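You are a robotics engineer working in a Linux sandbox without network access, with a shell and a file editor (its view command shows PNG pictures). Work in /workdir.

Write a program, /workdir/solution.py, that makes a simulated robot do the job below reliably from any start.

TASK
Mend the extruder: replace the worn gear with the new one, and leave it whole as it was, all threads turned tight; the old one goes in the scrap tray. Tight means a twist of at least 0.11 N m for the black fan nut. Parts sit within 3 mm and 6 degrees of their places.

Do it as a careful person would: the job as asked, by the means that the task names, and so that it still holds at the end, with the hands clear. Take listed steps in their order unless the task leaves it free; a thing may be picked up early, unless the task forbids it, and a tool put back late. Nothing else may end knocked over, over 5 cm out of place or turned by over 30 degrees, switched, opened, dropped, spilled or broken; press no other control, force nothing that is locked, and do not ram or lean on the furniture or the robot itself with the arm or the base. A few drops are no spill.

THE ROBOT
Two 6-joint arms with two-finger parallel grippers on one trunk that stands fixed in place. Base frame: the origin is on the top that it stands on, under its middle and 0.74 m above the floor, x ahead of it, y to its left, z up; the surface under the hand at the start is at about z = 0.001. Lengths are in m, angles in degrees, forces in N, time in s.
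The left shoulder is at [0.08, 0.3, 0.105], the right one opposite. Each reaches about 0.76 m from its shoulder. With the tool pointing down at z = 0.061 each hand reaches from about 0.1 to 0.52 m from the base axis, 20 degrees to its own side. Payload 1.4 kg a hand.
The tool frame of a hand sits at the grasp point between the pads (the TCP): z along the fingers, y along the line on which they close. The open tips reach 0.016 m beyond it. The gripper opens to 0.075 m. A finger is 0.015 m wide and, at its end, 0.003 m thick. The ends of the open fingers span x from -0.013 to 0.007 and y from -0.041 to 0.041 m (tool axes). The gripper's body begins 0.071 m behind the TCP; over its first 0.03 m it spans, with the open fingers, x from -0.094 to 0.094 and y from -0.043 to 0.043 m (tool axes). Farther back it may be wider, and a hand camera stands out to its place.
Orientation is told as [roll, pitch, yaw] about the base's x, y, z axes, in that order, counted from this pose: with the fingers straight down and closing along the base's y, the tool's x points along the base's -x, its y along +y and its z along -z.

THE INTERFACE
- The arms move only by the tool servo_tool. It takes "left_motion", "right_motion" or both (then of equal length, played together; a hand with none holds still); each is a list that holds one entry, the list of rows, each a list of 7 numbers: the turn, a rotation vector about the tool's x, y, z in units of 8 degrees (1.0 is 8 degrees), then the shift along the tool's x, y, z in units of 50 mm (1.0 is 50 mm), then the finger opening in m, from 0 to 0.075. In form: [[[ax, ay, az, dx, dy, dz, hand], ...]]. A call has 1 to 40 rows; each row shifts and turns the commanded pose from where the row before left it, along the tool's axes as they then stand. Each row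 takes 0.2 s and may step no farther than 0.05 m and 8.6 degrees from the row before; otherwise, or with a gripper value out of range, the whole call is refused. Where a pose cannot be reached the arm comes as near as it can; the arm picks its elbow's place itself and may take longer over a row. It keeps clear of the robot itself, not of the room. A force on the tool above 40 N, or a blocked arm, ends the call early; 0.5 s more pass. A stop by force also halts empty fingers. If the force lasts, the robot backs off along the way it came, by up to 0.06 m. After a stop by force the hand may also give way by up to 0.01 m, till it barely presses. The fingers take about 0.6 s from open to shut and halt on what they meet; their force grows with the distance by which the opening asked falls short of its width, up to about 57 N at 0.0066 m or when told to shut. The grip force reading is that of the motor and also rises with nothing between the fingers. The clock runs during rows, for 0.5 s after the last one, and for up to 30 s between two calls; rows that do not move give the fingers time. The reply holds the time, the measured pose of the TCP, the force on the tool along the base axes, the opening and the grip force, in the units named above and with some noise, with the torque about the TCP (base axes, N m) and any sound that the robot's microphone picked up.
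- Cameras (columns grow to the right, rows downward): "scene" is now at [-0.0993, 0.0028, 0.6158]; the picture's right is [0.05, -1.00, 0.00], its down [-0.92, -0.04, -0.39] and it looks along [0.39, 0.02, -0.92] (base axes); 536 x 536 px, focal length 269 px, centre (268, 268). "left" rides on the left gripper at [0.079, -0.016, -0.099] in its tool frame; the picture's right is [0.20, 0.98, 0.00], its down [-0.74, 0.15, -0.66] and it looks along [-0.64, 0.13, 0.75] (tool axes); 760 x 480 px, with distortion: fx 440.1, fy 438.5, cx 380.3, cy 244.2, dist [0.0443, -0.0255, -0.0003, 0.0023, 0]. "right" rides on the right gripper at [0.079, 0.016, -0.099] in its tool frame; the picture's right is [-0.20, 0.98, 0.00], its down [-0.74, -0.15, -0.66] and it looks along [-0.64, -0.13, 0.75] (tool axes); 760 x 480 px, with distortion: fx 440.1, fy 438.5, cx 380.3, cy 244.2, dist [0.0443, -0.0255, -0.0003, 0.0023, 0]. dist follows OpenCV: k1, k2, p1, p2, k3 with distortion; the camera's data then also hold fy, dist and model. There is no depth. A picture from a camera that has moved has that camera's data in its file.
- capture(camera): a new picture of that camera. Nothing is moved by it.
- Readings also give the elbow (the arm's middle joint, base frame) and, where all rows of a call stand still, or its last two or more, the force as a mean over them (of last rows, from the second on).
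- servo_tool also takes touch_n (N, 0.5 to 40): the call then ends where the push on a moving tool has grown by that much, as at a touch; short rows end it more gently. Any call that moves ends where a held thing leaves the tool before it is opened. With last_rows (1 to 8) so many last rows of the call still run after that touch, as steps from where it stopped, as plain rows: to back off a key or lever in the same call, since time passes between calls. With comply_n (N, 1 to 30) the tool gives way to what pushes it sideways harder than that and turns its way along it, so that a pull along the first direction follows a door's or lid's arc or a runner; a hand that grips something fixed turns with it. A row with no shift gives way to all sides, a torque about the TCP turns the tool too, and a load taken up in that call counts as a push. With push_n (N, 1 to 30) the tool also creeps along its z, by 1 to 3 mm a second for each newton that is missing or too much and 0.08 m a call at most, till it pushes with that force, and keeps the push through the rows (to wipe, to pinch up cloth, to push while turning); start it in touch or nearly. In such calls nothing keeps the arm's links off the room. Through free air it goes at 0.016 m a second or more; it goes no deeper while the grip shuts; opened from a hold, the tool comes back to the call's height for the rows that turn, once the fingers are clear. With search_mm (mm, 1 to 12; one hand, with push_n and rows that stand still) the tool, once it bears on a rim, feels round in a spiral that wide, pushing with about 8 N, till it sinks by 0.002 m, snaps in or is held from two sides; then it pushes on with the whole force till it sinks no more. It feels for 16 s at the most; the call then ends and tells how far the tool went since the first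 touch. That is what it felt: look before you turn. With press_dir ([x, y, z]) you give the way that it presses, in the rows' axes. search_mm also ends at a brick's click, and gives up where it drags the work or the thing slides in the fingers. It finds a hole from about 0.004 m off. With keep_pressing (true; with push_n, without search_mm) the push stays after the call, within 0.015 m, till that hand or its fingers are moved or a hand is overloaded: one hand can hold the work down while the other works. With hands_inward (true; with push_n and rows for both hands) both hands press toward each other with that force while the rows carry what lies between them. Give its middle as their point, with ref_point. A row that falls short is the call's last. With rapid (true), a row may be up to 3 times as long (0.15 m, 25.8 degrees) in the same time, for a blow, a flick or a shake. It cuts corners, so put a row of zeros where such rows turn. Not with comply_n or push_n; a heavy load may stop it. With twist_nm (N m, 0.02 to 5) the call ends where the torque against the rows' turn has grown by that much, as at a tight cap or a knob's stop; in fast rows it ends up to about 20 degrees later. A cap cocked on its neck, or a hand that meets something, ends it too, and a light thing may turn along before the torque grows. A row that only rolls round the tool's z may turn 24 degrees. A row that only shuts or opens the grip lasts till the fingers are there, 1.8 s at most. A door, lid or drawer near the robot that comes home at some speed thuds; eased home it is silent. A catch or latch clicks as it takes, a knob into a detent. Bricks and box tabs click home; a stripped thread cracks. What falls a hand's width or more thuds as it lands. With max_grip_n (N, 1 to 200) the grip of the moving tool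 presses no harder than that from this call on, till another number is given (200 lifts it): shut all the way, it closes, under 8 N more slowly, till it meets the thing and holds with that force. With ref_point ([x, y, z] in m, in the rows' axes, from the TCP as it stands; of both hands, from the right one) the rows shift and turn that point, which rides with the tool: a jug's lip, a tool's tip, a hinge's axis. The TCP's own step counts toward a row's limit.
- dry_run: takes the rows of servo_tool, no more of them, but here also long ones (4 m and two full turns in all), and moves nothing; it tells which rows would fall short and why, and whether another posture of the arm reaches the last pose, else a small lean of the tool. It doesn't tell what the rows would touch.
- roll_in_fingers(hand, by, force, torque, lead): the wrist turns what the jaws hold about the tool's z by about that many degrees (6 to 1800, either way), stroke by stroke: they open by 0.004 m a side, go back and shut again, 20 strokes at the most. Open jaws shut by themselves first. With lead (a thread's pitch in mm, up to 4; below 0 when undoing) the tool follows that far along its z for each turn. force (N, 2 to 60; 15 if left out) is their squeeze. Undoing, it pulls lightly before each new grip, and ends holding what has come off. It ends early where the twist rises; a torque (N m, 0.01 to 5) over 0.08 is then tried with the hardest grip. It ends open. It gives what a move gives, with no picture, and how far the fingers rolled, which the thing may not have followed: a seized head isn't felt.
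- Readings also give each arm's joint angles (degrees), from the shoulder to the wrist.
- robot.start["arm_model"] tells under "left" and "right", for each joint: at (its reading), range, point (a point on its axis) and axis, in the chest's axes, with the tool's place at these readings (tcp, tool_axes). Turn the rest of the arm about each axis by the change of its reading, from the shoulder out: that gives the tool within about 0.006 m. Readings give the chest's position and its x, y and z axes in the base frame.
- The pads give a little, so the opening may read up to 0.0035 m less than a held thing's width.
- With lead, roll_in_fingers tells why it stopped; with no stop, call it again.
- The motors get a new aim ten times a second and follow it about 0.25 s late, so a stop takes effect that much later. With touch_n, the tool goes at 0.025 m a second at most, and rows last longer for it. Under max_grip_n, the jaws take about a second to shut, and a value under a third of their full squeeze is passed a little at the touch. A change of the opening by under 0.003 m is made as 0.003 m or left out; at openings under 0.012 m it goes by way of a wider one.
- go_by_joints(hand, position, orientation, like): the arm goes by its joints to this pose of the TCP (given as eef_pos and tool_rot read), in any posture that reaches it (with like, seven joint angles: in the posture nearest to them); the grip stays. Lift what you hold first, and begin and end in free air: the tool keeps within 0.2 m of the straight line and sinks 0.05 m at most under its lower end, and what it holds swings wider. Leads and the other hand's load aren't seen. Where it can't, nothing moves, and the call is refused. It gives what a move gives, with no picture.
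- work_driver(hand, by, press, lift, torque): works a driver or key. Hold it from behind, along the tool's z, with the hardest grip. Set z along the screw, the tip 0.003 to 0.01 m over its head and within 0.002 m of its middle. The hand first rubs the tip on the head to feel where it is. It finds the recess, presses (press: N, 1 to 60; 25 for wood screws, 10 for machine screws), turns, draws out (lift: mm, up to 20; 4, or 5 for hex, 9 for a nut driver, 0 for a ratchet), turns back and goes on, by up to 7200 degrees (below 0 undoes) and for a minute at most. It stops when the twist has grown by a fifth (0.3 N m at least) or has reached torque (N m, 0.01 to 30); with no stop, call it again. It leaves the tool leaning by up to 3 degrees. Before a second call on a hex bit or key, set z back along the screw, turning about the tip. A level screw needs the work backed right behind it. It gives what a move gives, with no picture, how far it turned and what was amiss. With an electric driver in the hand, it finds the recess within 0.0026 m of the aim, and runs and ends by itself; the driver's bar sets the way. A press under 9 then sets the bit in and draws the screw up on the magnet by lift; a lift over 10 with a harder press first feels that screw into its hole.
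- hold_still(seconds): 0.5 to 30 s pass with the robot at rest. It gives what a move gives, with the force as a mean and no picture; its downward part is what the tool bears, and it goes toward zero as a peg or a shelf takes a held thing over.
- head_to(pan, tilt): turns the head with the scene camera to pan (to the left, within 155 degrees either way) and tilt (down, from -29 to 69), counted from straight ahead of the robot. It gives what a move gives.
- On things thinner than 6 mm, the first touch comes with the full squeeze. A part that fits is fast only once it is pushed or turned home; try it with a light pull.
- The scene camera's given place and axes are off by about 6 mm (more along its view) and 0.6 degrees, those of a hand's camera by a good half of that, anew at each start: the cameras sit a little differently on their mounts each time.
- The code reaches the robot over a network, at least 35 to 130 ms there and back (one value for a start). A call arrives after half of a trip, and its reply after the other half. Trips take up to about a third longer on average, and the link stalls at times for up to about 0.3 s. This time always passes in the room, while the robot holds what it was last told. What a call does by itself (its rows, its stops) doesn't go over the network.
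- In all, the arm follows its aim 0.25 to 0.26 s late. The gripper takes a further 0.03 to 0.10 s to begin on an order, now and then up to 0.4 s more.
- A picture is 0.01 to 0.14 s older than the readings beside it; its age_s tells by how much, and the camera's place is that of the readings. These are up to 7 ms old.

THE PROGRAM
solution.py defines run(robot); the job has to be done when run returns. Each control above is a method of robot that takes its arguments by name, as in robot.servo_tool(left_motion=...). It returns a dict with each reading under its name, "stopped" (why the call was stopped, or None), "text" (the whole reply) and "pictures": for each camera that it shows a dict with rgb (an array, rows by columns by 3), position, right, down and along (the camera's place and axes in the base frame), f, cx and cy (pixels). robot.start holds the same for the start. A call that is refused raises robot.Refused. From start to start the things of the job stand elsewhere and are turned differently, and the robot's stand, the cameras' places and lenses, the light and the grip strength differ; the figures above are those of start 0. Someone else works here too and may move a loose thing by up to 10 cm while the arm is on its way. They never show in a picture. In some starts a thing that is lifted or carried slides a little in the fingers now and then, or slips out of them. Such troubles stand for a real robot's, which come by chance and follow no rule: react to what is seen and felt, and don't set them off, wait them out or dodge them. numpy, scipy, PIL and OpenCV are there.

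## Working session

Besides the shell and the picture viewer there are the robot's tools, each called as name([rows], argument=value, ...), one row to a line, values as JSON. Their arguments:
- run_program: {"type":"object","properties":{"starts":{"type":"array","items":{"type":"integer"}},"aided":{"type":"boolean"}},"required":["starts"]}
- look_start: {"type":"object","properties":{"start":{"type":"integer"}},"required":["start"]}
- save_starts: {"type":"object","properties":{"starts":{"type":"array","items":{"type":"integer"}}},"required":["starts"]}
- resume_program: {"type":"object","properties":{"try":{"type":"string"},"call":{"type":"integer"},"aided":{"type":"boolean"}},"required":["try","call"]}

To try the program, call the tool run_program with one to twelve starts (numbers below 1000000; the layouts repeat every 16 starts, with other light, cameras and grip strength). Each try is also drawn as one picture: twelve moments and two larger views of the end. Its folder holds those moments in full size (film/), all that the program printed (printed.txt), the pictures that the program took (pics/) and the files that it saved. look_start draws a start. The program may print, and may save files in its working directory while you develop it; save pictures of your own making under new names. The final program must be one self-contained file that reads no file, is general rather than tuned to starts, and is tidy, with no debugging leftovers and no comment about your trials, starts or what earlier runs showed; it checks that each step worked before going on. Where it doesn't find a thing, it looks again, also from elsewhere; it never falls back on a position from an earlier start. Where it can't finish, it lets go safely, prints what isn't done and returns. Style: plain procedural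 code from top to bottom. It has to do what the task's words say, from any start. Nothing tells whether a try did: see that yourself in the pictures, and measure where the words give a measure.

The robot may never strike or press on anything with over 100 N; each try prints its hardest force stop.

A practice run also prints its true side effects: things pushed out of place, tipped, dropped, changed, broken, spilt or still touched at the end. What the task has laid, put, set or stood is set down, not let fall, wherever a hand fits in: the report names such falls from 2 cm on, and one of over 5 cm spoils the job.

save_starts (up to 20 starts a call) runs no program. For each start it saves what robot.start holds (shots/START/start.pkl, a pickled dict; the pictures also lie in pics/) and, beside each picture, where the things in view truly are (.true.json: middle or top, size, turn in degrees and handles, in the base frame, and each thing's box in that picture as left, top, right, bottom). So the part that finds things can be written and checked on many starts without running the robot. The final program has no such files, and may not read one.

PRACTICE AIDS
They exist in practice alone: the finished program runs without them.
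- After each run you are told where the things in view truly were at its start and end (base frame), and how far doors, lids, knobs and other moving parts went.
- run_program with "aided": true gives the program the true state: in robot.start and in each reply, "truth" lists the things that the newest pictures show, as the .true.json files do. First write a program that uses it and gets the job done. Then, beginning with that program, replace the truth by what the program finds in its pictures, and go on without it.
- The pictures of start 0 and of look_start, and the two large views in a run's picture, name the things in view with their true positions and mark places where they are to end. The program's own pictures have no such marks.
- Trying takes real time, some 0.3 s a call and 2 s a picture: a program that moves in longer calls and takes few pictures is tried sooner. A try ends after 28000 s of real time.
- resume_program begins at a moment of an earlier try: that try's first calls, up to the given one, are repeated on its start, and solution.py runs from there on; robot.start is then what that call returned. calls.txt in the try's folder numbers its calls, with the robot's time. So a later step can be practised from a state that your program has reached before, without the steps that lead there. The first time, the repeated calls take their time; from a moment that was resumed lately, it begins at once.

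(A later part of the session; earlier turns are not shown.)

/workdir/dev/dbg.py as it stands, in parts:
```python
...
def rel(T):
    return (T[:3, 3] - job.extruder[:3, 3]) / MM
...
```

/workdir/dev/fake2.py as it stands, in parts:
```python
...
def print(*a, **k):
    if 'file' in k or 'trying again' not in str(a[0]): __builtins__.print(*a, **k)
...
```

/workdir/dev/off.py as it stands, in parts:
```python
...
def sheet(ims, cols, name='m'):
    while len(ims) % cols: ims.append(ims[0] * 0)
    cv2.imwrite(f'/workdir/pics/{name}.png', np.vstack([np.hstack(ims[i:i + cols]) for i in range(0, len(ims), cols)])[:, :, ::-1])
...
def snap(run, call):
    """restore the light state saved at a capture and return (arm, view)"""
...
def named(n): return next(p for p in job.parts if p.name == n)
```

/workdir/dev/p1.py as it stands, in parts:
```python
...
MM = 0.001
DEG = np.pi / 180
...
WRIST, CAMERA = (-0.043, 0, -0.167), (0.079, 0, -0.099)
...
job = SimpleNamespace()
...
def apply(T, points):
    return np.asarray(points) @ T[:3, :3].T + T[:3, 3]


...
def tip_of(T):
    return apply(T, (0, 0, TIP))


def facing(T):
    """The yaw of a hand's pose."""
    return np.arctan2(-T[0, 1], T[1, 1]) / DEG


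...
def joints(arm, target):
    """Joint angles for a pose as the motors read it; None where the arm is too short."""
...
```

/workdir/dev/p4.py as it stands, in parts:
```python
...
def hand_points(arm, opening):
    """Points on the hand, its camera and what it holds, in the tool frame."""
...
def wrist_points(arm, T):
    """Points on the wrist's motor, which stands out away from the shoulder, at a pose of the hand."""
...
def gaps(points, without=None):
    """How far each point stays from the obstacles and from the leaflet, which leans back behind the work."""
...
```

```bash
cd /workdir
cat dev/lg.sh; cat dev/dbg.py; grep -n "worn" runs/020_start151/*.txt | tail -8 | cut -c1-250; ls runs/020_start151
```

```text
#!/bin/bash
# lg.sh RUN FROM TO : condensed log between calls
awk -v a=$2 -v b=$3 '{c=substr($1,2)+0} c>=a && c<=b' /workdir/runs/$1/log.txt | grep -vE "    spot |shares|checkpoint|swing|by size" | awk '/truth/{k=$0; sub(/^\[[0-9 ]*\] */,"",k); if (k==last) next; last=k} {print}' | sed 's/stopped in row . (.* hand): //; s/  */ /g' | cut -c1-${4:-150}
# ---- development helpers
import pickle, base64, os, time
np.set_printoptions(precision=2, suppress=True, linewidth=200)
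import sys
LOGFILE = sys.stdout if os.path.exists('/workdir/dev/p1.py') and os.getcwd() == '/workdir/dev' else open('log.txt', 'w')
DBG = SimpleNamespace(n=0, calls=0, truth=[], pics=0)
def note(*a):
    print(f"[{DBG.calls} {job.reply.get('time_s'):.0f}]", *[(round(float(x), 3) if isinstance(x, (float, np.floating)) else x) for x in a], flush=True, file=LOGFILE)
def overlay(view, edges, z=2, colour=(0, 255, 0)):
    im = cv2.resize(view.rgb, None, fx=z, fy=z, interpolation=cv2.INTER_CUBIC)
    uv = pixels(view, edges[:, :3])
    for u, ok in zip(uv * z + (z - 1) / 2, unmasked(view, uv)):
        cv2.circle(im, (int(round(u[0])), int(round(u[1]))), 1, colour if ok else (255, 0, 255), -1)
    return im
def draw(view, edges, tag=''):
    DBG.n += 1
    im = overlay(view, edges)
    if view.rgb.shape[1] > 700 and tag not in ('far',): im = im[:640, 440:1080]
    cv2.imwrite(f"fit_{DBG.calls:04d}_{DBG.n:03d}_{tag}.jpg", im[:, :, ::-1])
def rel(T):
    return (T[:3, 3] - job.extruder[:3, 3]) / MM
def state(arm, tag=''):
    T = where(arm); r = job.reply
    note(tag, 'tip', (tip_of(T) - job.extruder[:3, 3]) / MM, 'yaw %.1f' % facing(T), 'F', reading(arm, 'ft_force'), 'Mz', reading(arm, 'moment')[2], 'g', r[arm.side + '_grip_width'], r[arm.side + '_finger_force'], (r['stopped'] or '').replace('the force on the tool changed by as much as was asked', 'touch').split('; the c')[0][:90])
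class Counting:
    def __init__(s, robot): s.r = robot; s.start = robot.start; s.Refused = robot.Refused
    def __getattr__(s, k):
        f = getattr(s.r, k)
        def g(**kw):
            DBG.calls += 1
            r = f(**kw)
            if k == 'capture' and getattr(job, 'arm', None) is not None and LOGFILE is not sys.stdout: snapshot()
            if r.get('truth') is not None and k == 'capture': DBG.truth = r['truth']
            if k != 'capture':
                extra = [l for l in r['text'].split('\n') if l.strip() and not l.startswith(('left_', 'right_', 'chest', 'head', 'time_s', 'left joints', 'right joints')) and 'changed by as much' not in l]
                extra = [l for l in extra if 'the force on the tool changed' not in l]
                if extra: note('   >>', ' | '.join(extra)[:300])
            return r
        return g
def true_extruder():
    x, y = job.extruder[:2, 3]
    return np.array([round((x - .005) / .05) * .05 + .005, round((y - .0175) / .05) * .05 + .0175, 0])
def truth(part):
    for t in DBG.truth:
        if 'centre' in t and part.name.split()[-1] in t['name'].split()[-1:] and (part.kind != 'gear' or part.name == t['name']):
            note('     truth', t['name'], (np.array(t['centre']) - UP * part.height / 2 - true_extruder()) / MM, t['yaw'], t['tilt'])
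SNAP = None
def snapshot():
    global SNAP
    if SNAP is None: SNAP = open('snaps.pkl', 'wb')
    a = job.arm
    pickle.dump((DBG.calls, dict(parts=[(p.place, p.pose, p.tight) for p in job.parts], tray=job.tray, extruder=job.extruder, width=width(a), letdowns=job.letdowns, held=a.held and a.held.name,
        arm={k: v for k, v in vars(a).items() if k not in ('held', 'sightings')}, sightings=a.sightings[:5] + a.sightings[5:][-10:])), SNAP); SNAP.flush()
def checkpoint():
    d = {k: v for k, v in vars(job).items() if k not in ('robot',)}
    d['reply'] = {k: v for k, v in job.reply.items() if k != 'pictures'}
    pickle.dump(d, open(f"state_{DBG.calls}.pkl", "wb")); note('checkpoint', DBG.calls)
runs/020_start151/log.txt:340:[427 830]    spot worn gear [ -89.18 -253.07   11.05] -12.335 tilt 0.0 1.173 False True True
runs/020_start151/log.txt:341:[427 830]    spot worn gear [ -89.18 -253.07   11.05] -12.335 tilt 0.0 1.173 False True True
runs/020_start151/log.txt:342:[427 830]    spot worn gear [ -90.12 -252.79   11.06] -12.335 tilt 0.0 0.646 False True True
runs/020_start151/log.txt:343:[427 830]    spot worn gear [ -88.61 -254.09   11.04] -12.335 tilt 31.851 0.607 False True True
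runs/020_start151/log.txt:344:[427 830]    spot worn gear [ -86.94 -257.52   11.05] -12.335 tilt 57.08 0.631 False True True
runs/020_start151/log.txt:345:[427 830]   SPOT worn gear [ -89.18 -253.06   11.05] tilt 0.0 1.173
runs/020_start151/log.txt:346:[427 830]      truth worn gear [ -91.  -250.5    6. ] -103.0 0
runs/020_start151/log.txt:347:[427 830] DONE worn gear tray
calls.txt
diff_0275.jpg
diff_0355.jpg
diff_0385.jpg
diff_0510.jpg
diff_0527.jpg
diff_0558.jpg
diff_0661.jpg
diff_0682.jpg
diff_0794.jpg
film
film.png
fit_0009_001_sight.jpg
fit_0011_002_sight.jpg
fit_0013_003_sight.jpg
fit_0015_004_sight.jpg
fit_0017_005_sight.jpg
fit_0025_006_far.jpg
fit_0028_007_sight.jpg
fit_0028_008_thr.jpg
fit_0125_009_hold.jpg
fit_0127_010_hold.jpg
fit_0133_011_spot.jpg
fit_0136_012_sight.jpg
fit_0136_013_thr.jpg
fit_0240_014_hold.jpg
fit_0242_015_hold.jpg
fit_0248_016_spot.jpg
fit_0251_017_sight.jpg
fit_0251_018_thr.jpg
fit_0263_019_sight.jpg
fit_0263_020_cling.jpg
fit_0263_021_cling.jpg
fit_0265_022_hold.jpg
fit_0278_023_spot.jpg
fit_0281_024_sight.jpg
fit_0281_025_thr.jpg
fit_0294_026_sight.jpg
fit_0294_027_cling.jpg
fit_0294_028_cling.jpg
fit_0296_029_hold.jpg
fit_0298_030_hold.jpg
fit_0304_031_spot.jpg
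fit_0308_032_sight.jpg
fit_0308_033_thr.jpg
fit_0321_034_sight.jpg
fit_0321_035_cling.jpg
fit_0321_036_cling.jpg
fit_0323_037_hold.jpg
fit_0325_038_hold.jpg
fit_0331_039_spot.jpg
fit_0334_040_sight.jpg
fit_0334_041_thr.jpg
fit_0345_042_hold.jpg
fit_0358_043_spot.jpg
fit_0361_044_sight.jpg
fit_0361_045_thr.jpg
fit_0364_046_sight.jpg
fit_0372_047_sight.jpg
fit_0372_048_cling.jpg
fit_0372_049_cling.jpg
fit_0375_050_hold.jpg
fit_0388_051_spot.jpg
fit_0408_052_sight.jpg
fit_0408_053_thr.jpg
fit_0410_054_sight.jpg
fit_0417_055_hold.jpg
fit_0421_056_hold.jpg
fit_0427_057_spot.jpg
fit_0430_058_spot.jpg
fit_0435_059_spot.jpg
fit_0440_060_hold.jpg
fit_0442_061_sight.jpg
fit_0442_062_hold.jpg
fit_0448_063_sight.jpg
fit_0448_064_hold.jpg
fit_0457_065_sight.jpg
fit_0457_066_thr.jpg
fit_0460_067_sight.jpg
fit_0460_068_thr.jpg
fit_0462_069_sight.jpg
fit_0473_070_hold.jpg
fit_0475_071_sight.jpg
fit_0475_072_hold.jpg
fit_0478_073_sight.jpg
fit_0478_074_hold.jpg
fit_0488_075_sight.jpg
fit_0488_076_thr.jpg
fit_0491_077_spot.jpg
fit_0498_078_spot.jpg
fit_0514_079_spot.jpg
fit_0518_080_spot.jpg
fit_0531_081_spot.jpg
fit_0535_082_spot.jpg
fit_0541_083_spot.jpg
fit_0562_084_spot.jpg
fit_0565_085_spot.jpg
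fit_0571_086_spot.jpg
fit_0576_087_hold.jpg
fit_0578_088_hold.jpg
fit_0584_089_spot.jpg
fit_0587_090_spot.jpg
fit_0592_091_spot.jpg
fit_0598_092_hold.jpg
fit_0600_093_sight.jpg
fit_0600_094_hold.jpg
fit_0604_095_sight.jpg
fit_0604_096_hold.jpg
fit_0614_097_sight.jpg
fit_0614_098_thr.jpg
fit_0617_099_spot.jpg
fit_0622_100_spot.jpg
fit_0627_101_hold.jpg
fit_0629_102_sight.jpg
fit_0629_103_hold.jpg
fit_0638_104_sight.jpg
fit_0638_105_thr.jpg
fit_0641_106_spot.jpg
fit_0646_107_spot.jpg
fit_0651_108_hold.jpg
fit_0664_109_spot.jpg
fit_0667_110_spot.jpg
fit_0685_111_spot.jpg
fit_0688_112_spot.jpg
fit_0692_113_spot.jpg
fit_0698_114_hold.jpg
fit_0700_115_sight.jpg
fit_0700_116_hold.jpg
fit_0707_117_sight.jpg
fit_0707_118_thr.jpg
fit_0710_119_spot.jpg
fit_0716_120_spot.jpg
fit_0722_121_hold.jpg
fit_0724_122_sight.jpg
fit_0724_123_hold.jpg
fit_0733_124_sight.jpg
fit_0733_125_thr.jpg
fit_0736_126_spot.jpg
fit_0742_127_spot.jpg
fit_0751_128_hold.jpg
fit_0753_129_hold.jpg
fit_0759_130_spot.jpg
fit_0762_131_spot.jpg
fit_0768_132_spot.jpg
fit_0773_133_hold.jpg
fit_0775_134_sight.jpg
fit_0775_135_hold.jpg
fit_0786_136_sight.jpg
fit_0786_137_thr.jpg
fit_0797_138_spot.jpg
fit_0800_139_spot.jpg
fit_0806_140_spot.jpg
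fit_0811_141_hold.jpg
fit_0813_142_sight.jpg
fit_0813_143_hold.jpg
fit_0820_144_sight.jpg
fit_0820_145_thr.jpg
fit_0823_146_sight.jpg
fit_0823_147_thr.jpg
fit_0934_148_sight.jpg
fit_0934_149_thr.jpg
fit_0937_150_spot.jpg
fit_0943_151_spot.jpg
fit_0948_152_hold.jpg
fit_0950_153_sight.jpg
fit_0950_154_hold.jpg
fit_0957_155_sight.jpg
fit_0957_156_thr.jpg
fit_0960_157_sight.jpg
fit_0960_158_thr.jpg
fit_1065_159_sight.jpg
fit_1065_160_thr.jpg
log.txt
pics
printed.txt
snaps.pkl
solution.py
state_1065.pkl
state_133.pkl
state_248.pkl
state_25.pkl
state_278.pkl
state_304.pkl
state_331.pkl
state_358.pkl
state_405.pkl
state_427.pkl
state_488.pkl
state_614.pkl
state_638.pkl
state_707.pkl
state_733.pkl
state_786.pkl
state_934.pkl
```

View /workdir/runs/020_start151/film.png

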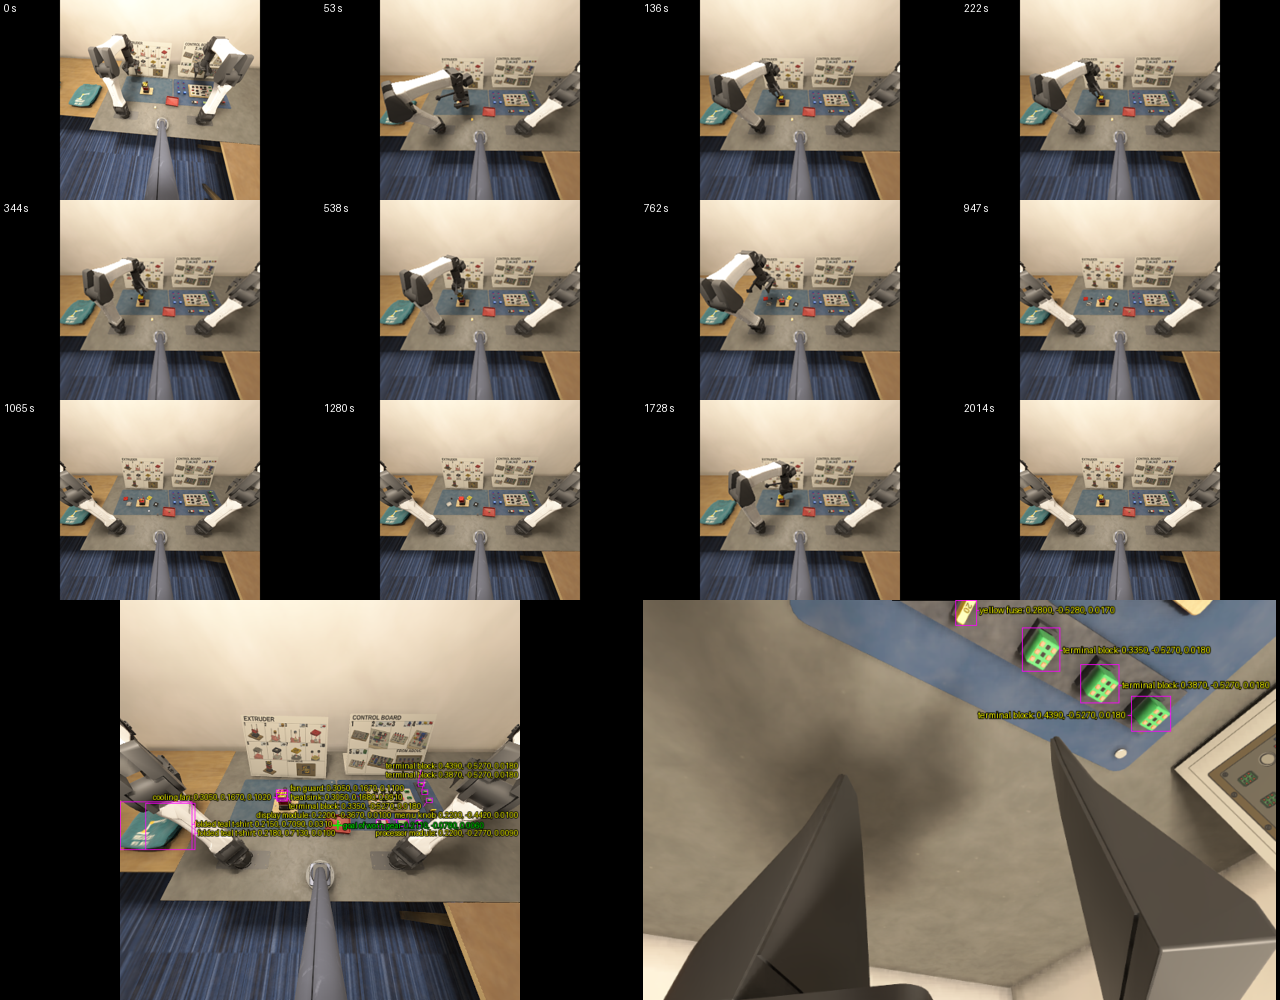

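```bash
cd /workdir; grep -nE ">>|MISHAP|SLIP|DRAG|SWITCH|leant|NOWAY|EXC" runs/020_start149/log.txt | cut -c1-230 | head -80
```

```text
126:[225 478] SLIP far nut [-26.55 -57.91 130.84]
127:[226 478]    >> heard: thud
128:[229 482] MISHAP the far nut slipped out of the fingers
297:[361 680] SLIP bearing [-26.44  45.94 131.35]
298:[362 680]    >> heard: thud
299:[365 685] MISHAP the bearing slipped out of the fingers
386:[414 768] SLIP new gear [ -3.28  57.93 130.09]
387:[415 768]    >> heard: thud
388:[418 773] MISHAP the new gear slipped out of the fingers
491:[491 933] MISHAP the fingers did not get round the bearing
538:[525 1014] MISHAP the fingers cannot get at the bearing
587:[560 1100]    >> stops so far: 1, the hardest at 58 N | stopped in row 3 (left hand): the force on the tool passed its limit at 58 N (the readings are from after the stop); the commanded pose is now the measured one
588:[561 1101]    >> stops so far: 2, the hardest at 58 N | stopped in row 3 (left hand): the force on the tool passed its limit at 44 N (the readings are from after the stop); the commanded pose is now the measured one
589:[562 1102]    >> stops so far: 3, the hardest at 62 N | stopped in row 3 (left hand): the force on the tool passed its limit at 62 N (the readings are from after the stop); the commanded pose is now the measured one
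590:[563 1103]    >> stops so far: 3, the hardest at 62 N
592:[564 1104]    >> stops so far: 3, the hardest at 62 N
595:[564 1106] MISHAP the fingers did not get round the bearing
596:[565 1106]    >> stops so far: 3, the hardest at 62 N
597:[566 1106]    >> stops so far: 3, the hardest at 62 N
598:[567 1111]    >> stops so far: 3, the hardest at 62 N
599:[568 1112]    >> stops so far: 3, the hardest at 62 N
601:[570 1120]    >> stops so far: 3, the hardest at 62 N
602:[571 1121]    >> stops so far: 3, the hardest at 62 N
612:[573 1129]    >> stops so far: 3, the hardest at 62 N
614:[575 1134]    >> stops so far: 3, the hardest at 62 N
616:[577 1137]    >> stops so far: 3, the hardest at 62 N
618:[579 1142]    >> stops so far: 3, the hardest at 62 N
631:[580 1148] DRAG left bearing [-6.47 24.15  0.  ]
632:[581 1148]    >> stops so far: 3, the hardest at 62 N
633:[582 1153]    >> stops so far: 3, the hardest at 62 N
634:[583 1157]    >> stops so far: 3, the hardest at 62 N
636:[584 1160]    >> stops so far: 3, the hardest at 62 N
638:[585 1161]    >> stops so far: 3, the hardest at 62 N
639:[585 1164] MISHAP the fingers cannot get at the bearing
640:[586 1164]    >> stops so far: 3, the hardest at 62 N
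641:[587 1165]    >> stops so far: 3, the hardest at 62 N
642:[588 1166]    >> stops so far: 3, the hardest at 62 N
646:[590 1168]    >> stops so far: 3, the hardest at 62 N
649:[592 1173]    >> stops so far: 3, the hardest at 62 N
652:[594 1176]    >> stops so far: 3, the hardest at 62 N
655:[596 1182]    >> stops so far: 3, the hardest at 62 N
656:[597 1190]    >> stops so far: 3, the hardest at 62 N
658:[599 1191]    >> stops so far: 3, the hardest at 62 N
659:[600 1192]    >> stops so far: 3, the hardest at 62 N
669:[602 1200]    >> stops so far: 3, the hardest at 62 N
671:[604 1205]    >> stops so far: 3, the hardest at 62 N
673:[606 1208]    >> stops so far: 3, the hardest at 62 N
675:[608 1213]    >> stops so far: 3, the hardest at 62 N
680:[610 1218]    >> stops so far: 3, the hardest at 62 N
681:[611 1219]    >> stops so far: 3, the hardest at 62 N
684:[613 1224]    >> stops so far: 3, the hardest at 62 N
686:[615 1228]    >> stops so far: 3, the hardest at 62 N
689:[617 1234]    >> stops so far: 3, the hardest at 62 N
692:[619 1242]    >> stops so far: 3, the hardest at 62 N
695:[621 1247]    >> stops so far: 3, the hardest at 62 N
696:[622 1249]    >> stops so far: 3, the hardest at 62 N
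702:[624 1253]    >> stops so far: 3, the hardest at 62 N
717:[626 1257]    >> stops so far: 3, the hardest at 62 N
719:[627 1262]    >> stops so far: 3, the hardest at 62 N
720:[628 1267]    >> stops so far: 4, the hardest at 62 N | stopped in row 3 (left hand): the force on the tool passed its limit at 45 N (the readings are from after the stop); the commanded pose is now the measured one
721:[629 1268]    >> stops so far: 4, the hardest at 62 N
728:[631 1269]    >> stops so far: 5, the hardest at 62 N | stopped in row 2 (left hand): the force on the tool passed its limit at 54 N (the readings are from after the stop); the commanded pose is now the measured one
729:[632 1271]    >> stops so far: 6, the hardest at 62 N | stopped in row 3 (left hand): the force on the tool passed its limit at 54 N (the readings are from after the stop); the commanded pose is now the measured one
730:[633 1272]    >> stops so far: 7, the hardest at 68 N | stopped in row 3 (left hand): the force on the tool passed its limit at 68 N (the readings are from after the stop); the commanded pose is now the measured one
731:[634 1273]    >> stops so far: 7, the hardest at 68 N
733:[635 1274]    >> stops so far: 7, the hardest at 68 N
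736:[635 1275] MISHAP the fingers did not get round the bearing
737:[636 1275]    >> stops so far: 7, the hardest at 68 N
738:[637 1276]    >> stops so far: 7, the hardest at 68 N
739:[638 1280]    >> stops so far: 7, the hardest at 68 N
740:[639 1282]    >> stops so far: 7, the hardest at 68 N
742:[641 1290]    >> stops so far: 7, the hardest at 68 N
743:[642 1291]    >> stops so far: 7, the hardest at 68 N
744:[643 1299]    >> stops so far: 7, the hardest at 68 N
749:[645 1300]    >> stops so far: 7, the hardest at 68 N
751:[647 1305]    >> stops so far: 7, the hardest at 68 N
753:[649 1308]    >> stops so far: 7, the hardest at 68 N
755:[651 1313]    >> stops so far: 7, the hardest at 68 N
769:[652 1318] DRAG left bearing [-6.47 24.15  0.  ]
770:[653 1318]    >> stops so far: 7, the hardest at 68 N
```

```bash
cd /workdir; grep -nE ">>|MISHAP|SLIP|DRAG|SWITCH|leant|NOWAY|EXC" runs/020_start148/log.txt | cut -c1-200 | head -50; echo; grep -nE "MISHAP|SLIP|DRAG|SWITCH|leant|EXC|  SPOT new|truth new" runs/020_start141/log.txt | cut -c1-150 | head -70
```

```text
74:[133 280] SLIP near nut [-13.3  -60.3  130.04]
75:[134 280]    >> heard: thud
76:[137 285] MISHAP the near nut slipped out of the fingers
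126:[248 525] SLIP far nut [ -5.19 -55.37 131.8 ]
127:[249 525]    >> heard: thud
128:[252 530] MISHAP the far nut slipped out of the fingers
322:[392 760] SLIP worn gear [  49.26 -204.46   35.45]
323:[396 765] MISHAP the worn gear slipped out of the fingers
413:[441 834] SLIP new gear [ 38.76  53.12 133.11]
414:[442 834]    >> heard: thud
415:[445 838] MISHAP the new gear slipped out of the fingers
536:[523 989] SLIP bearing [-96.73 -21.22 146.63]
537:[524 989]    >> heard: thud
538:[527 993] MISHAP the bearing slipped out of the fingers
581:[553 1038]    >> right hand out of reach, approached as far as the arm can: row 3 (row 3: joint 4 at its end (1 is at the shoulder); short by 0.004 m and 7.0 degrees)
582:[554 1040]    >> right hand out of reach, approached as far as the arm can: row 4 (row 4: joint 4 at its end (1 is at the shoulder); short by 0.003 m and 2.0 degrees)
585:[555 1042] MISHAP something is in the way of the bearing
591:[559 1049]    >> right hand out of reach, approached as far as the arm can: row 4 (row 4: joint 3 at its end (1 is at the shoulder); short by 0.006 m and 6.0 degrees) | stops so far: 1, the hardes
592:[560 1051]    >> stops so far: 1, the hardest at 41 N
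594:[561 1052]    >> stops so far: 1, the hardest at 41 N
596:[561 1053] MISHAP something is in the way of the bearing
597:[562 1053]    >> stops so far: 1, the hardest at 41 N
599:[563 1055]    >> stops so far: 1, the hardest at 41 N
604:[565 1062]    >> stops so far: 1, the hardest at 41 N
605:[566 1064]    >> stops so far: 1, the hardest at 41 N
607:[567 1065]    >> stops so far: 1, the hardest at 41 N
609:[567 1066] MISHAP something is in the way of the bearing
610:[568 1066]    >> stops so far: 1, the hardest at 41 N
612:[569 1068]    >> stops so far: 1, the hardest at 41 N
617:[571 1073]    >> right hand out of reach, approached as far as the arm can: row 2 (row 2: joint 4 at its end (1 is at the shoulder); short by 0.002 m and 4.0 degrees) | stops so far: 1, the hardes
618:[572 1074]    >> stops so far: 1, the hardest at 41 N
620:[573 1076]    >> stops so far: 1, the hardest at 41 N
622:[574 1078]    >> stops so far: 1, the hardest at 41 N
623:[575 1079]    >> right hand out of reach, approached as far as the arm can: row 1 (row 1: joint 4 at its end (1 is at the shoulder); short by 0.006 m and 0.0 degrees) | stops so far: 1, the hardes
624:[576 1080]    >> stops so far: 1, the hardest at 41 N
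625:[577 1081]    >> stops so far: 1, the hardest at 41 N
626:[578 1090]    >> stops so far: 1, the hardest at 41 N
628:[580 1092]    >> stops so far: 1, the hardest at 41 N
629:[581 1093]    >> stops so far: 1, the hardest at 41 N
638:[583 1101]    >> stops so far: 1, the hardest at 41 N
640:[584 1103]    >> stops so far: 1, the hardest at 41 N
648:[586 1106]    >> stops so far: 1, the hardest at 41 N
649:[587 1108]    >> stops so far: 1, the hardest at 41 N
650:[588 1109]    >> stops so far: 1, the hardest at 41 N
652:[589 1112]    >> stops so far: 1, the hardest at 41 N
661:[591 1113]    >> stops so far: 1, the hardest at 41 N
662:[592 1114]    >> stops so far: 1, the hardest at 41 N
663:[593 1115]    >> stops so far: 1, the hardest at 41 N
664:[594 1116]    >> stops so far: 1, the hardest at 41 N
665:[595 1118]    >> stops so far: 1, the hardest at 41 N

24:[21 41]      truth new gear [ -44.  -151.5    2. ] 114.0 0
31:[23 49]      truth new gear [ -44.  -151.5    2. ] 114.0 0
44:[25 55]      truth new gear [ -44.  -151.5    2. ] 114.0 0
69:[25 55]   SPOT new gear [ -39.18 -156.76    0.75] tilt 0.0 0.976
188:[280 565] SLIP fan guard [ -27.55 -177.29   58.14]
189:[284 570] MISHAP the fan guard slipped out of the fingers
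311:[378 716] SLIP bearing [-35.76  47.03 134.36]
313:[382 720] MISHAP the bearing slipped out of the fingers
363:[414 773] MISHAP the fingers cannot get at the new gear
365:[422 798]      truth new gear [ -44.  -151.5    2. ] 114.0 0
370:[422 798]   SPOT new gear [ -40.32 -154.41    1.2 ] tilt 0.0 0.631
371:[424 803]      truth new gear [ -44.  -151.5    2. ] 114.0 0
373:[426 808]      truth new gear [ -44.  -151.5    2. ] 114.0 0
380:[426 808]   SPOT new gear [ -40.36 -155.5     0.68] tilt 0.0 0.682
381:[428 811]      truth new gear [ -44.  -151.5    2. ] 114.0 0
390:[430 815]      truth new gear [ -44.  -151.5    2. ] 114.0 0
391:[430 815] MISHAP the fingers cannot get at the new gear
393:[437 839]      truth new gear [ -44.  -151.5    2. ] 114.0 0
400:[437 839]   SPOT new gear [ -40.47 -155.18    0.87] tilt 0.0 0.683
401:[439 844]      truth new gear [ -44.  -151.5    2. ] 114.0 0
410:[441 847]      truth new gear [ -44.  -151.5    2. ] 114.0 0
413:[443 850]      truth new gear [ -44.  -151.5    2. ] 114.0 0
420:[445 854]      truth new gear [ -44.  -151.5    2. ] 114.0 0
427:[445 854]   SPOT new gear [ -38.43 -154.7     0.77] tilt 0.0 0.722
428:[447 859]      truth new gear [ -44.  -151.5    2. ] 114.0 0
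429:[447 859] MISHAP the fingers cannot get at the new gear
431:[454 883]      truth new gear [ -44.  -151.5    2. ] 114.0 0
437:[454 883]   SPOT new gear [ -39.14 -185.5     2.03] tilt 36.759 0.65
438:[456 888]      truth new gear [ -44.  -151.5    2. ] 114.0 0
446:[458 891]      truth new gear [ -44.  -151.5    2. ] 114.0 0
450:[460 893]      truth new gear [ -44.  -151.5    2. ] 114.0 0
459:[462 898]      truth new gear [ -44.  -151.5    2. ] 114.0 0
466:[462 898]   SPOT new gear [ -38.55 -154.73    0.49] tilt 0.0 0.656
467:[464 903]      truth new gear [ -44.  -151.5    2. ] 114.0 0
468:[464 903] MISHAP the fingers cannot get at the new gear
470:[471 927]      truth new gear [ -44.  -151.5    2. ] 114.0 0
476:[471 927]   SPOT new gear [ -39.04 -186.45    1.04] tilt 35.471 0.65
477:[473 932]      truth new gear [ -44.  -151.5    2. ] 114.0 0
481:[475 936]      truth new gear [ -44.  -151.5    2. ] 114.0 0
488:[475 936]   SPOT new gear [ -39.81 -155.18    0.73] tilt 0.0 0.629
489:[477 939]      truth new gear [ -44.  -151.5    2. ] 114.0 0
494:[479 944]      truth new gear [ -44.  -151.5    2. ] 114.0 0
495:[479 944] MISHAP the fingers cannot get at the new gear
497:[486 965]      truth new gear [ -44.  -151.5    2. ] 114.0 0
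502:[488 968]      truth new gear [ -44.  -151.5    2. ] 114.0 0
503:[490 972]      truth new gear [ -44.  -151.5    2. ] 114.0 0
507:[492 975]      truth new gear [ -44.  -151.5    2. ] 114.0 0
517:[494 980]      truth new gear [ -44.  -151.5    2. ] 114.0 0
521:[494 980]   SPOT new gear [ -39.7  -154.83    0.75] tilt 0.0 0.629
522:[496 985]      truth new gear [ -44.  -151.5    2. ] 114.0 0
523:[496 985] MISHAP the fingers cannot get at the new gear
525:[503 1008]      truth new gear [ -44.  -151.5    2. ] 114.0 0
527:[505 1012]      truth new gear [ -44.  -151.5    2. ] 114.0 0
535:[507 1015]      truth new gear [ -44.  -151.5    2. ] 114.0 0
539:[509 1018]      truth new gear [ -44.  -151.5    2. ] 114.0 0
549:[511 1022]      truth new gear [ -44.  -151.5    2. ] 114.0 0
551:[511 1022]   SPOT new gear [ -19.64 -175.82    1.04] tilt 41.173 0.65
552:[513 1026]      truth new gear [ -44.  -151.5    2. ] 114.0 0
553:[513 1026] MISHAP the fingers cannot get at the new gear
555:[520 1047]      truth new gear [ -44.  -151.5    2. ] 114.0 0
560:[522 1052]      truth new gear [ -44.  -151.5    2. ] 114.0 0
568:[524 1054]      truth new gear [ -44.  -151.5    2. ] 114.0 0
570:[526 1057]      truth new gear [ -44.  -151.5    2. ] 114.0 0
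578:[528 1062]      truth new gear [ -44.  -151.5    2. ] 114.0 0
583:[528 1062]   SPOT new gear [ -40.94 -155.36    0.99] tilt 0.0 0.602
584:[530 1066]      truth new gear [ -44.  -151.5    2. ] 114.0 0
585:[530 1066] MISHAP the fingers cannot get at the new gear
587:[537 1090]      truth new gear [ -44.  -151.5    2. ] 114.0 0
591:[537 1090]   SPOT new gear [ -38.27 -186.74    0.75] tilt 36.465 0.67
592:[539 1094]      truth new gear [ -44.  -151.5    2. ] 114.0 0
```

```bash
cd /workdir; sed -i 's/grep -vE "    spot |shares|checkpoint|swing|by size"/grep -vE "    spot |shares|checkpoint|swing|by size|>> stops so far: [0-9]+, the hardest at [0-9]+ N$"/' dev/lg.sh; bash dev/lg.sh 020_start149 478 640 170 | grep -v "sight\|HINTS"| head -120
```

```text
[478 897] lower 1.1 tip [-0.27 0.06 83.93] yaw -54.2 F [ 1. -0.6 0.5] Mz 0.02 g 0.015 29.3 
[479 899] lower 4.1 tip [-0.73 -0.27 63.94] yaw -54.3 F [-1.2 -0.5 0.4] Mz 0.03 g 0.015 29.6 touch
[480 900] lower 3.9 tip [-0.82 -0.28 63.72] yaw -54.4 F [ 0.3 -0.4 0.4] Mz 0.01 g 0.015 29.0 touch
[480 900] let go at 55.905
[484 906] threaded new gear [ 0.16 0.2 54.88] 0.118 0.845
[484 906] truth new gear [ 0. 0.5 55. ] -124.0 180
[484 906] DONE new gear seat
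[485 910] PICK left bearing table tilt 0.0 hand -25.686 -48.0
[487 927] SPOT bearing [-23.14 32.93 8.68] tilt 0.0 0.847
[487 927] truth shaft bearing [-20. 33.5 11. ] -128.0 180
[490 932] lower 20.7 tip [-22.9 28.35 25.18] yaw -80.6 F [-0.8 -1.3 0.4] Mz -0.01 g 0.026 0.0 touch
[491 933] lower 20.2 tip [-23.65 28.26 24.75] yaw -81.2 F [-1.3 0.6 -1.6] Mz -0.02 g 0.026 0.1 touch
[491 933] level 19.937 believed 8.681
[491 933] MISHAP the fingers did not get round the bearing
[525 1014] SPOT bearing [-22.4 34.73 9.55] tilt 0.0 1.031
[525 1014] MISHAP the fingers cannot get at the bearing
[556 1090] SPOT bearing [-22.64 34.77 9.35] tilt 0.0 0.963
[557 1095] PICK left bearing table tilt 0.0 hand -25.691 -48.0
[559 1100] SPOT bearing [-25.19 38.1 7.24] tilt 0.0 0.951
[560 1100] >> stops so far: 1, the hardest at 58 N | the force on the tool passed its limit at 58 N (the readings are from after the stop); the commanded pose is now the 
[561 1101] >> stops so far: 2, the hardest at 58 N | the force on the tool passed its limit at 44 N (the readings are from after the stop); the commanded pose is now the 
[562 1102] >> stops so far: 3, the hardest at 62 N | the force on the tool passed its limit at 62 N (the readings are from after the stop); the commanded pose is now the 
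[563 1104] lower 54.0 tip [-21.41 30.63 57.46] yaw -80.3 F [-2.7 7. 6. ] Mz 0.06 g 0.026 0.0 touch
[564 1106] lower 54.6 tip [-21.69 30.72 57.93] yaw -80.2 F [ 0.1 1.1 -0.7] Mz -0.03 g 0.026 0.1 touch
[564 1106] level 53.038 believed 7.24
[564 1106] MISHAP the fingers did not get round the bearing
[580 1148] SPOT bearing [-21.84 32.38 9.83] tilt 0.0 0.961
[580 1148] DRAG left bearing [-6.47 24.15 0. ]
[583 1160] lower 11.9 tip [-19.49 31.48 21.92] yaw -30.6 F [0.4 1. 0.2] Mz -0.01 g 0.004 0.1 stopped in row 11 (left hand): touch
[584 1161] lower 12.1 tip [-19.93 31.41 22.01] yaw -31.1 F [ 0.2 0.2 -1.1] Mz -0.04 g 0.004 0.1 touch
[585 1164] MISHAP the fingers cannot get at the bearing
[625 1257] SPOT bearing [-21.19 34.39 9.4 ] tilt 0.0 0.96
[626 1262] PICK left bearing table tilt 0.0 hand -25.689 -48.0
[628 1267] >> stops so far: 4, the hardest at 62 N | the force on the tool passed its limit at 45 N (the readings are from after the stop); the commanded pose is now the 
[630 1269] SPOT bearing [-25.98 37.91 6.91] tilt 0.0 0.962
[631 1269] >> stops so far: 5, the hardest at 62 N | the force on the tool passed its limit at 54 N (the readings are from after the stop); the commanded pose is now the 
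[632 1271] >> stops so far: 6, the hardest at 62 N | the force on the tool passed its limit at 54 N (the readings are from after the stop); the commanded pose is now the 
[633 1272] >> stops so far: 7, the hardest at 68 N | the force on the tool passed its limit at 68 N (the readings are from after the stop); the commanded pose is now the 
[634 1274] lower 55.3 tip [-20.83 29.64 58.53] yaw -80.2 F [-3.6 7.1 5.8] Mz 0.02 g 0.026 0.1 touch
[635 1275] lower 55.8 tip [-20.93 29.71 59.01] yaw -80.2 F [-0.3 1.9 0.9] Mz 0.0 g 0.026 0.1 touch
[635 1275] level 54.062 believed 6.91
[635 1275] MISHAP the fingers did not get round the bearing
```

```bash
cd /workdir; grep -n "PICK" dev/p6.py | cut -c1-260; cd dev; cat > _t.py <<'EOF'
from off import *
run='020_start149'
ims=[]
for c in (487,559,630):
    arm,view=snap(run,c)
    print(c, rel(view.tool), (tip_of(view.tool)-job.extruder[:3,3])/MM, facing(view.tool), view.tool[:3,2], 'wrist', (apply(view.tool,WRIST)-job.extruder[:3,3])/MM)
    w=wrist_points(arm,view.tool); print(' wrist low',w[:,2].min(), 'gap', gaps(w).min(), 'hand gap', gaps(apply(view.tool,hand_points(arm,.026)),named('bearing')).min())
    q=joints(arm,view.read); print(' q',q/DEG, 'range', arm.range.T/DEG)
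    ims.append(view.rgb.copy())
    print([(p.name,p.place,rel(p.pose).round()) for p in job.parts if p.place=='table'])
sheet(ims,2)
EOF
python3 _t.py
```

```text
235:        note('PICK', arm.side, part.name, part.place, 'tilt', tilt_of(part.pose), 'hand', wrapped(facing(T) - bearing_of(arm, T[:3, 3])), np.arcsin(T[2, 0]) / DEG)
487 [-21.61  44.11  62.23] [-19.31  31.81  50.72] -79.90352512595312 [ 0.14 -0.72 -0.68] wrist [-39.4  136.2  206.94]
 wrist low 0.1834193932778543 gap 0.0876112591316497 hand gap 0.00540752020127778
 q [ 43.97 -20.25 143.71  13.12  62.88 -29.84] range [[-148.  -88.    2.  -88.    2. -118.]
 [ 173.  118.  175.   88.  178.  118.]]
[('bearing', 'table', array([-19.,  35.,   9.])), ('cover', 'table', array([-71., 111.,   2.])), ('heat sink', 'table', array([ 91., 171.,  -0.])), ('fan', 'table', array([110.,  70.,  -0.])), ('fan guard', 'table', array([ 10., 131.,   1.])), ('far nut', 'table', array([-27., -59.,  10.])), ('near nut', 'table', array([ 69., 111.,   2.]))]
559 [-24.45  43.22  65.59] [-22.45  30.74  54.22] -80.68013909452273 [ 0.12 -0.73 -0.67] wrist [-39.24 137.39 209.3 ]
 wrist low 0.18575716015327437 gap 0.08879688198146592 hand gap 0.004276284774974137
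 q [ 43.72 -20.65 143.37  13.93  61.45 -29.96] range [[-148.  -88.    2.  -88.    2. -118.]
 [ 173.  118.  175.   88.  178.  118.]]
[('bearing', 'table', array([-23.,  35.,   9.])), ('cover', 'table', array([-71., 111.,   2.])), ('heat sink', 'table', array([ 91., 171.,  -0.])), ('fan', 'table', array([110.,  70.,  -0.])), ('fan guard', 'table', array([ 10., 131.,   1.])), ('far nut', 'table', array([-27., -59.,  10.])), ('near nut', 'table', array([ 69., 111.,   2.]))]
630 [-24.18  42.21  65.83] [-22.2   29.65  54.55] -80.6328449916056 [ 0.12 -0.74 -0.66] wrist [-38.69 137.48 208.84]
 wrist low 0.18541513355339975 gap 0.08872097175088724 hand gap 0.003236047871913233
 q [ 43.59 -20.75 143.72  13.14  61.25 -29.72] range [[-148.  -88.    2.  -88.    2. -118.]
 [ 173.  118.  175.   88.  178.  118.]]
[('bearing', 'table', array([-21.,  34.,   9.])), ('cover', 'table', array([-71., 111.,   2.])), ('heat sink', 'table', array([ 91., 171.,  -0.])), ('fan', 'table', array([110.,  70.,  -0.])), ('fan guard', 'table', array([ 10., 131.,   1.])), ('far nut', 'table', array([-27., -59.,  10.])), ('near nut', 'table', array([ 69., 111.,   2.]))]
```

View /workdir/pics/m.png

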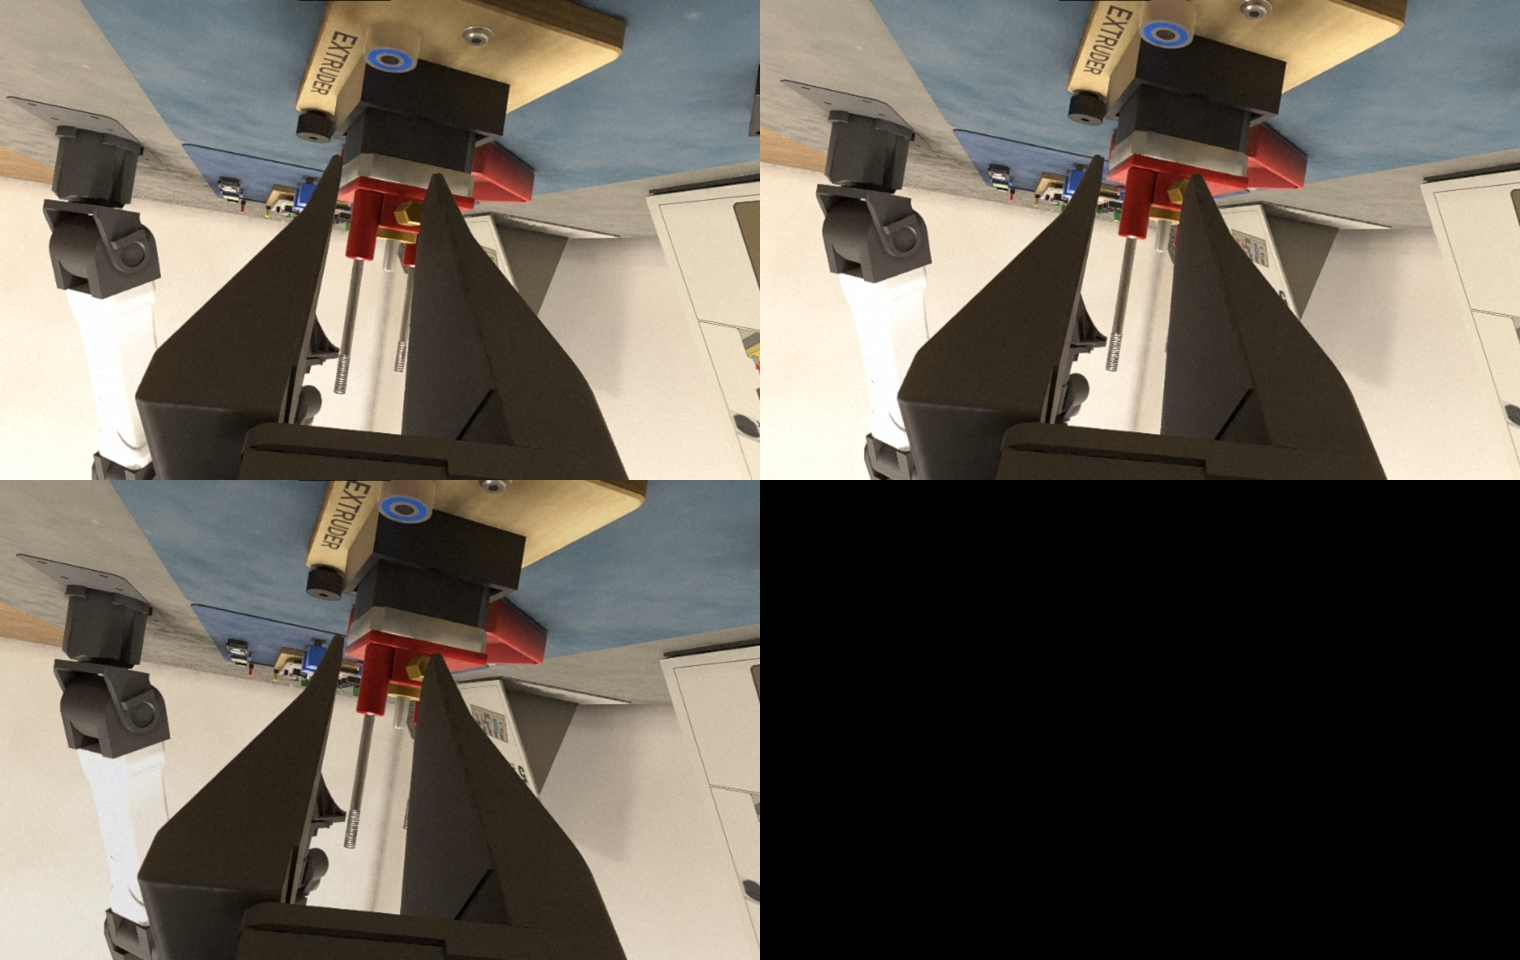

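```bash
cd /workdir; bash dev/lg.sh 020_start148 527 592 170 | grep -v "sight\|HINTS"| head -50; echo ======; grep -n "in the way" runs/020_start1{41,43,50}/log.txt | cut -c1-100
```

```text
[527 993] MISHAP the bearing slipped out of the fingers
[535 1013] truth shaft bearing [-85. -13.5 2. ] -143.0 180
[535 1013] SPOT bearing [-83.67 -11.28 0.51] tilt 0.0 1.043
[536 1015] PICK right bearing table tilt 0.0 hand -25.561 -40.0
[538 1018] SPOT bearing [-83.07 -8.59 1.55] tilt 0.0 0.882
[542 1024] lower 13.7 tip [-87.43 -12.5 10.34] yaw 33.2 F [-0.3 -1.2 1.2] Mz -0.03 g 0.026 0.0 touch
[543 1026] lower 13.7 tip [-87.44 -12.4 10.33] yaw 33.4 F [-1.1 0.4 0.2] Mz -0.02 g 0.026 0.1 touch
[543 1026] level 6.242 believed 1.547
[544 1026] SPOT bearing [-88.78 -12.14 6.19] tilt 0.0 0.802
[547 1029] lower 0.6 tip [-85.72 -9.5 11.52] yaw 33.6 F [ 0.3 -0.1 0.9] Mz -0.02 g 0.026 0.1 
[547 1029] round bearing tip [-85.72 -9.5 11.52] yaw 33.6 F [ 0.3 -0.1 0.9] Mz -0.02 g 0.026 0.1 
[550 1032] hold bearing 0.708 [-2.44 -1.96 1.33] [-14.63 21.73 0.02] at [-91.69 -13.68 19.05] tilt 26.272
[550 1032] truth shaft bearing [-84. -13.5 14. ] -143.0 180
[550 1032] park at [-98.61 -23.75 8.97] 160.309 tilt 90.0 hand 50.599 23.451
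[552 1038] hold bearing 0.741 [-0.59 0.51 -3.47] [24.07 8.86 0.07] at [-99.1 -23.68 29.3 ] tilt 64.118
[552 1038] truth shaft bearing [-98. -23.5 23. ] -64.0 115
[553 1038] >> right hand out of reach, approached as far as the arm can: row 3 (row 3: joint 4 at its end (1 is at the shoulder); short by 0.004 m and 7.0 degrees)
[554 1040] >> right hand out of reach, approached as far as the arm can: row 4 (row 4: joint 4 at its end (1 is at the shoulder); short by 0.003 m and 2.0 degrees)
[554 1041] lower 21.1 tip [-99.96 -23.14 12.11] yaw 110.6 F [0.5 1.9 1. ] Mz -0.04 g 0.015 27.7 touch
[555 1042] lower 21.2 tip [-99.65 -23.38 12.2 ] yaw 110.5 F [-0.2 -0.2 0.3] Mz -0.01 g 0.015 27.8 touch
[555 1042] MISHAP something is in the way of the bearing
[556 1044] park at [-100. -50. 1.] 107.16 tilt 0.0 hand 0.0 -40.898
[558 1049] hold bearing 0.75 [-1.82 -2.93 1.09] [-22.9 14.65 -0.24] at [-101.97 -53.51 24.73] tilt 27.352
[558 1049] truth shaft bearing [-97. -49.5 20. ] -119.0 179
[559 1049] >> right hand out of reach, approached as far as the arm can: row 4 (row 4: joint 3 at its end (1 is at the shoulder); short by 0.006 m and 6.0 degrees) | stop
[560 1052] lower 29.7 tip [-98.11 -44.56 22.25] yaw 57.6 F [-1.3 -0.7 3.4] Mz 0.0 g 0.015 28.2 touch
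[561 1053] lower 29.7 tip [-98.54 -44.45 22.28] yaw 57.7 F [-1.3 -2.4 9.9] Mz 0.1 g 0.015 27.4 touch
[561 1053] MISHAP something is in the way of the bearing
[562 1055] park at [-86.18 28.83 8.97] -147.019 tilt 90.0 hand 100.654 21.917
[564 1062] hold bearing 0.76 [ 0.36 0.23 -0.05] [-0. 0. -0.] at [-85.48 29.93 31.28] tilt 89.74
[564 1062] truth shaft bearing [-85. 25.5 19. ] -10.0 117
[566 1065] lower 22.0 tip [-92.78 29.26 14.23] yaw 163.2 F [ 0.9 0.4 -0.2] Mz -0.01 g 0.015 27.5 touch
[567 1066] lower 21.9 tip [-91.94 29.04 14.16] yaw 163.2 F [ 0.1 -2.1 -0.8] Mz 0.0 g 0.015 27.8 touch
[567 1066] MISHAP something is in the way of the bearing
[568 1068] park at [-149.75 -33.99 8.97] 143.651 tilt 90.0 hand 25.37 21.917
[570 1073] hold bearing 0.76 [ 0.43 0.75 -2.64] [19.48 1.47 -0.15] at [-149.39 -33.12 27.56] tilt 70.178
[570 1073] truth shaft bearing [-148. -32.5 20. ] -80.0 116
[571 1073] >> right hand out of reach, approached as far as the arm can: row 2 (row 2: joint 4 at its end (1 is at the shoulder); short by 0.002 m and 4.0 degrees) | stop
[572 1076] lower 17.4 tip [-151.4 -31.72 8.97] yaw 93.8 F [-1. -0.2 -0.1] Mz 0.02 g 0.015 27.3 touch
[573 1078] lower 17.4 tip [-151.2 -33.54 9.19] yaw 94.1 F [-1.3 -1.1 -0.6] Mz 0.03 g 0.015 27.5 touch
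[575 1079] >> right hand out of reach, approached as far as the arm can: row 1 (row 1: joint 4 at its end (1 is at the shoulder); short by 0.006 m and 0.0 degrees) | stop
[582 1101] truth shaft bearing [-144. -36.5 3. ] 4.0 90
[582 1101] SPOT bearing [-145.97 -33.85 0.25] tilt 90.0 0.824
[583 1103] PICK right bearing table tilt 90.0 hand 27.215 -40.0
[585 1106] SPOT bearing [-146.46 -33.03 1.47] tilt 90.0 0.982
[588 1112] lower 12.0 tip [-147.11 -39.13 8.63] yaw 93.0 F [1.5 0.1 0. ] Mz -0.01 g 0.026 0.0 touch
[589 1113] lower 12.0 tip [-147.11 -39.13 8.65] yaw 93.0 F [1.8 0.8 0.3] Mz 0.01 g 0.026 0.0 touch
[589 1113] level 4.545 believed 1.472
[590 1113] SPOT bearing [-146.9 -35.09 4.32] tilt 90.0 1.113
======
runs/020_start141/log.txt:1719:[1027 2302] MISHAP something is in the way of the bearing
runs/020_start143/log.txt:200:[302 582] MISHAP something is in the way of the fan
runs/020_start150/log.txt:1709:[1203 2592] MISHAP something is in the way of the far nut
runs/020_start150/log.txt:1718:[1209 2598] MISHAP something is in the way of the far nut
runs/020_start150/log.txt:1727:[1216 2615] MISHAP something is in the way of the far nut
```

```bash
cd /workdir; grep -n "SLIP heat" runs/020_start142/log.txt; n=$(grep "SLIP heat" runs/020_start142/log.txt | sed 's/\[\([0-9]*\) .*/\1/'); bash dev/lg.sh 020_start142 $n 1200 130 | grep -v "sight\|HINTS"| head -70
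```

```text
830:[681 1145] SLIP heat sink [101.72  84.33  56.28]
[681 1145] SLIP heat sink [101.72 84.33 56.28]
[685 1151] MISHAP the heat sink slipped out of the fingers
[693 1167] truth heat sink [103. 85.5 12.5] -113.0 0
[699 1208] SPOT heat sink [72.77 83.46 8.14] tilt 90.0 0.614
[710 1233] PICK left heat sink table tilt 90.0 hand 1.568 -0.0
[712 1236] MISHAP the heat sink is not where it was
[778 1565] SPOT heat sink [-20.07 38.56 1.93] tilt 153.399 0.723
[805 1757] MISHAP the fingers cannot get at the heat sink
[817 1828] SPOT heat sink [73.32 84.32 8.83] tilt 90.0 0.661
[828 1849] PICK left heat sink table tilt 90.0 hand -90.08 -48.0
[830 1853] MISHAP the heat sink is not where it was
[896 2159] SPOT heat sink [-20.67 38.33 3.22] tilt 180.0 0.68
[923 2350] MISHAP the fingers cannot get at the heat sink
[935 2418] SPOT heat sink [72.5 83.99 8.44] tilt 90.0 0.605
[946 2439] PICK left heat sink table tilt 90.0 hand -89.847 -48.0
[948 2443] MISHAP the heat sink is not where it was
[1041 2904] SWITCH right
[1051 2967] SPOT heat sink [91.67 53.01 -0.85] tilt 24.111 0.971
[1051 2967] SWITCH left
[1054 2980] PICK left heat sink table tilt 24.111 hand -82.491 -34.0
[1056 2988] MISHAP the heat sink is not where it was
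[1116 3225] SPOT heat sink [-21.29 38.37 3.9 ] tilt 180.0 0.653
[1147 3417] MISHAP the fingers cannot get at the heat sink
[1148 3429] EXC Traceback (most recent call last):
```

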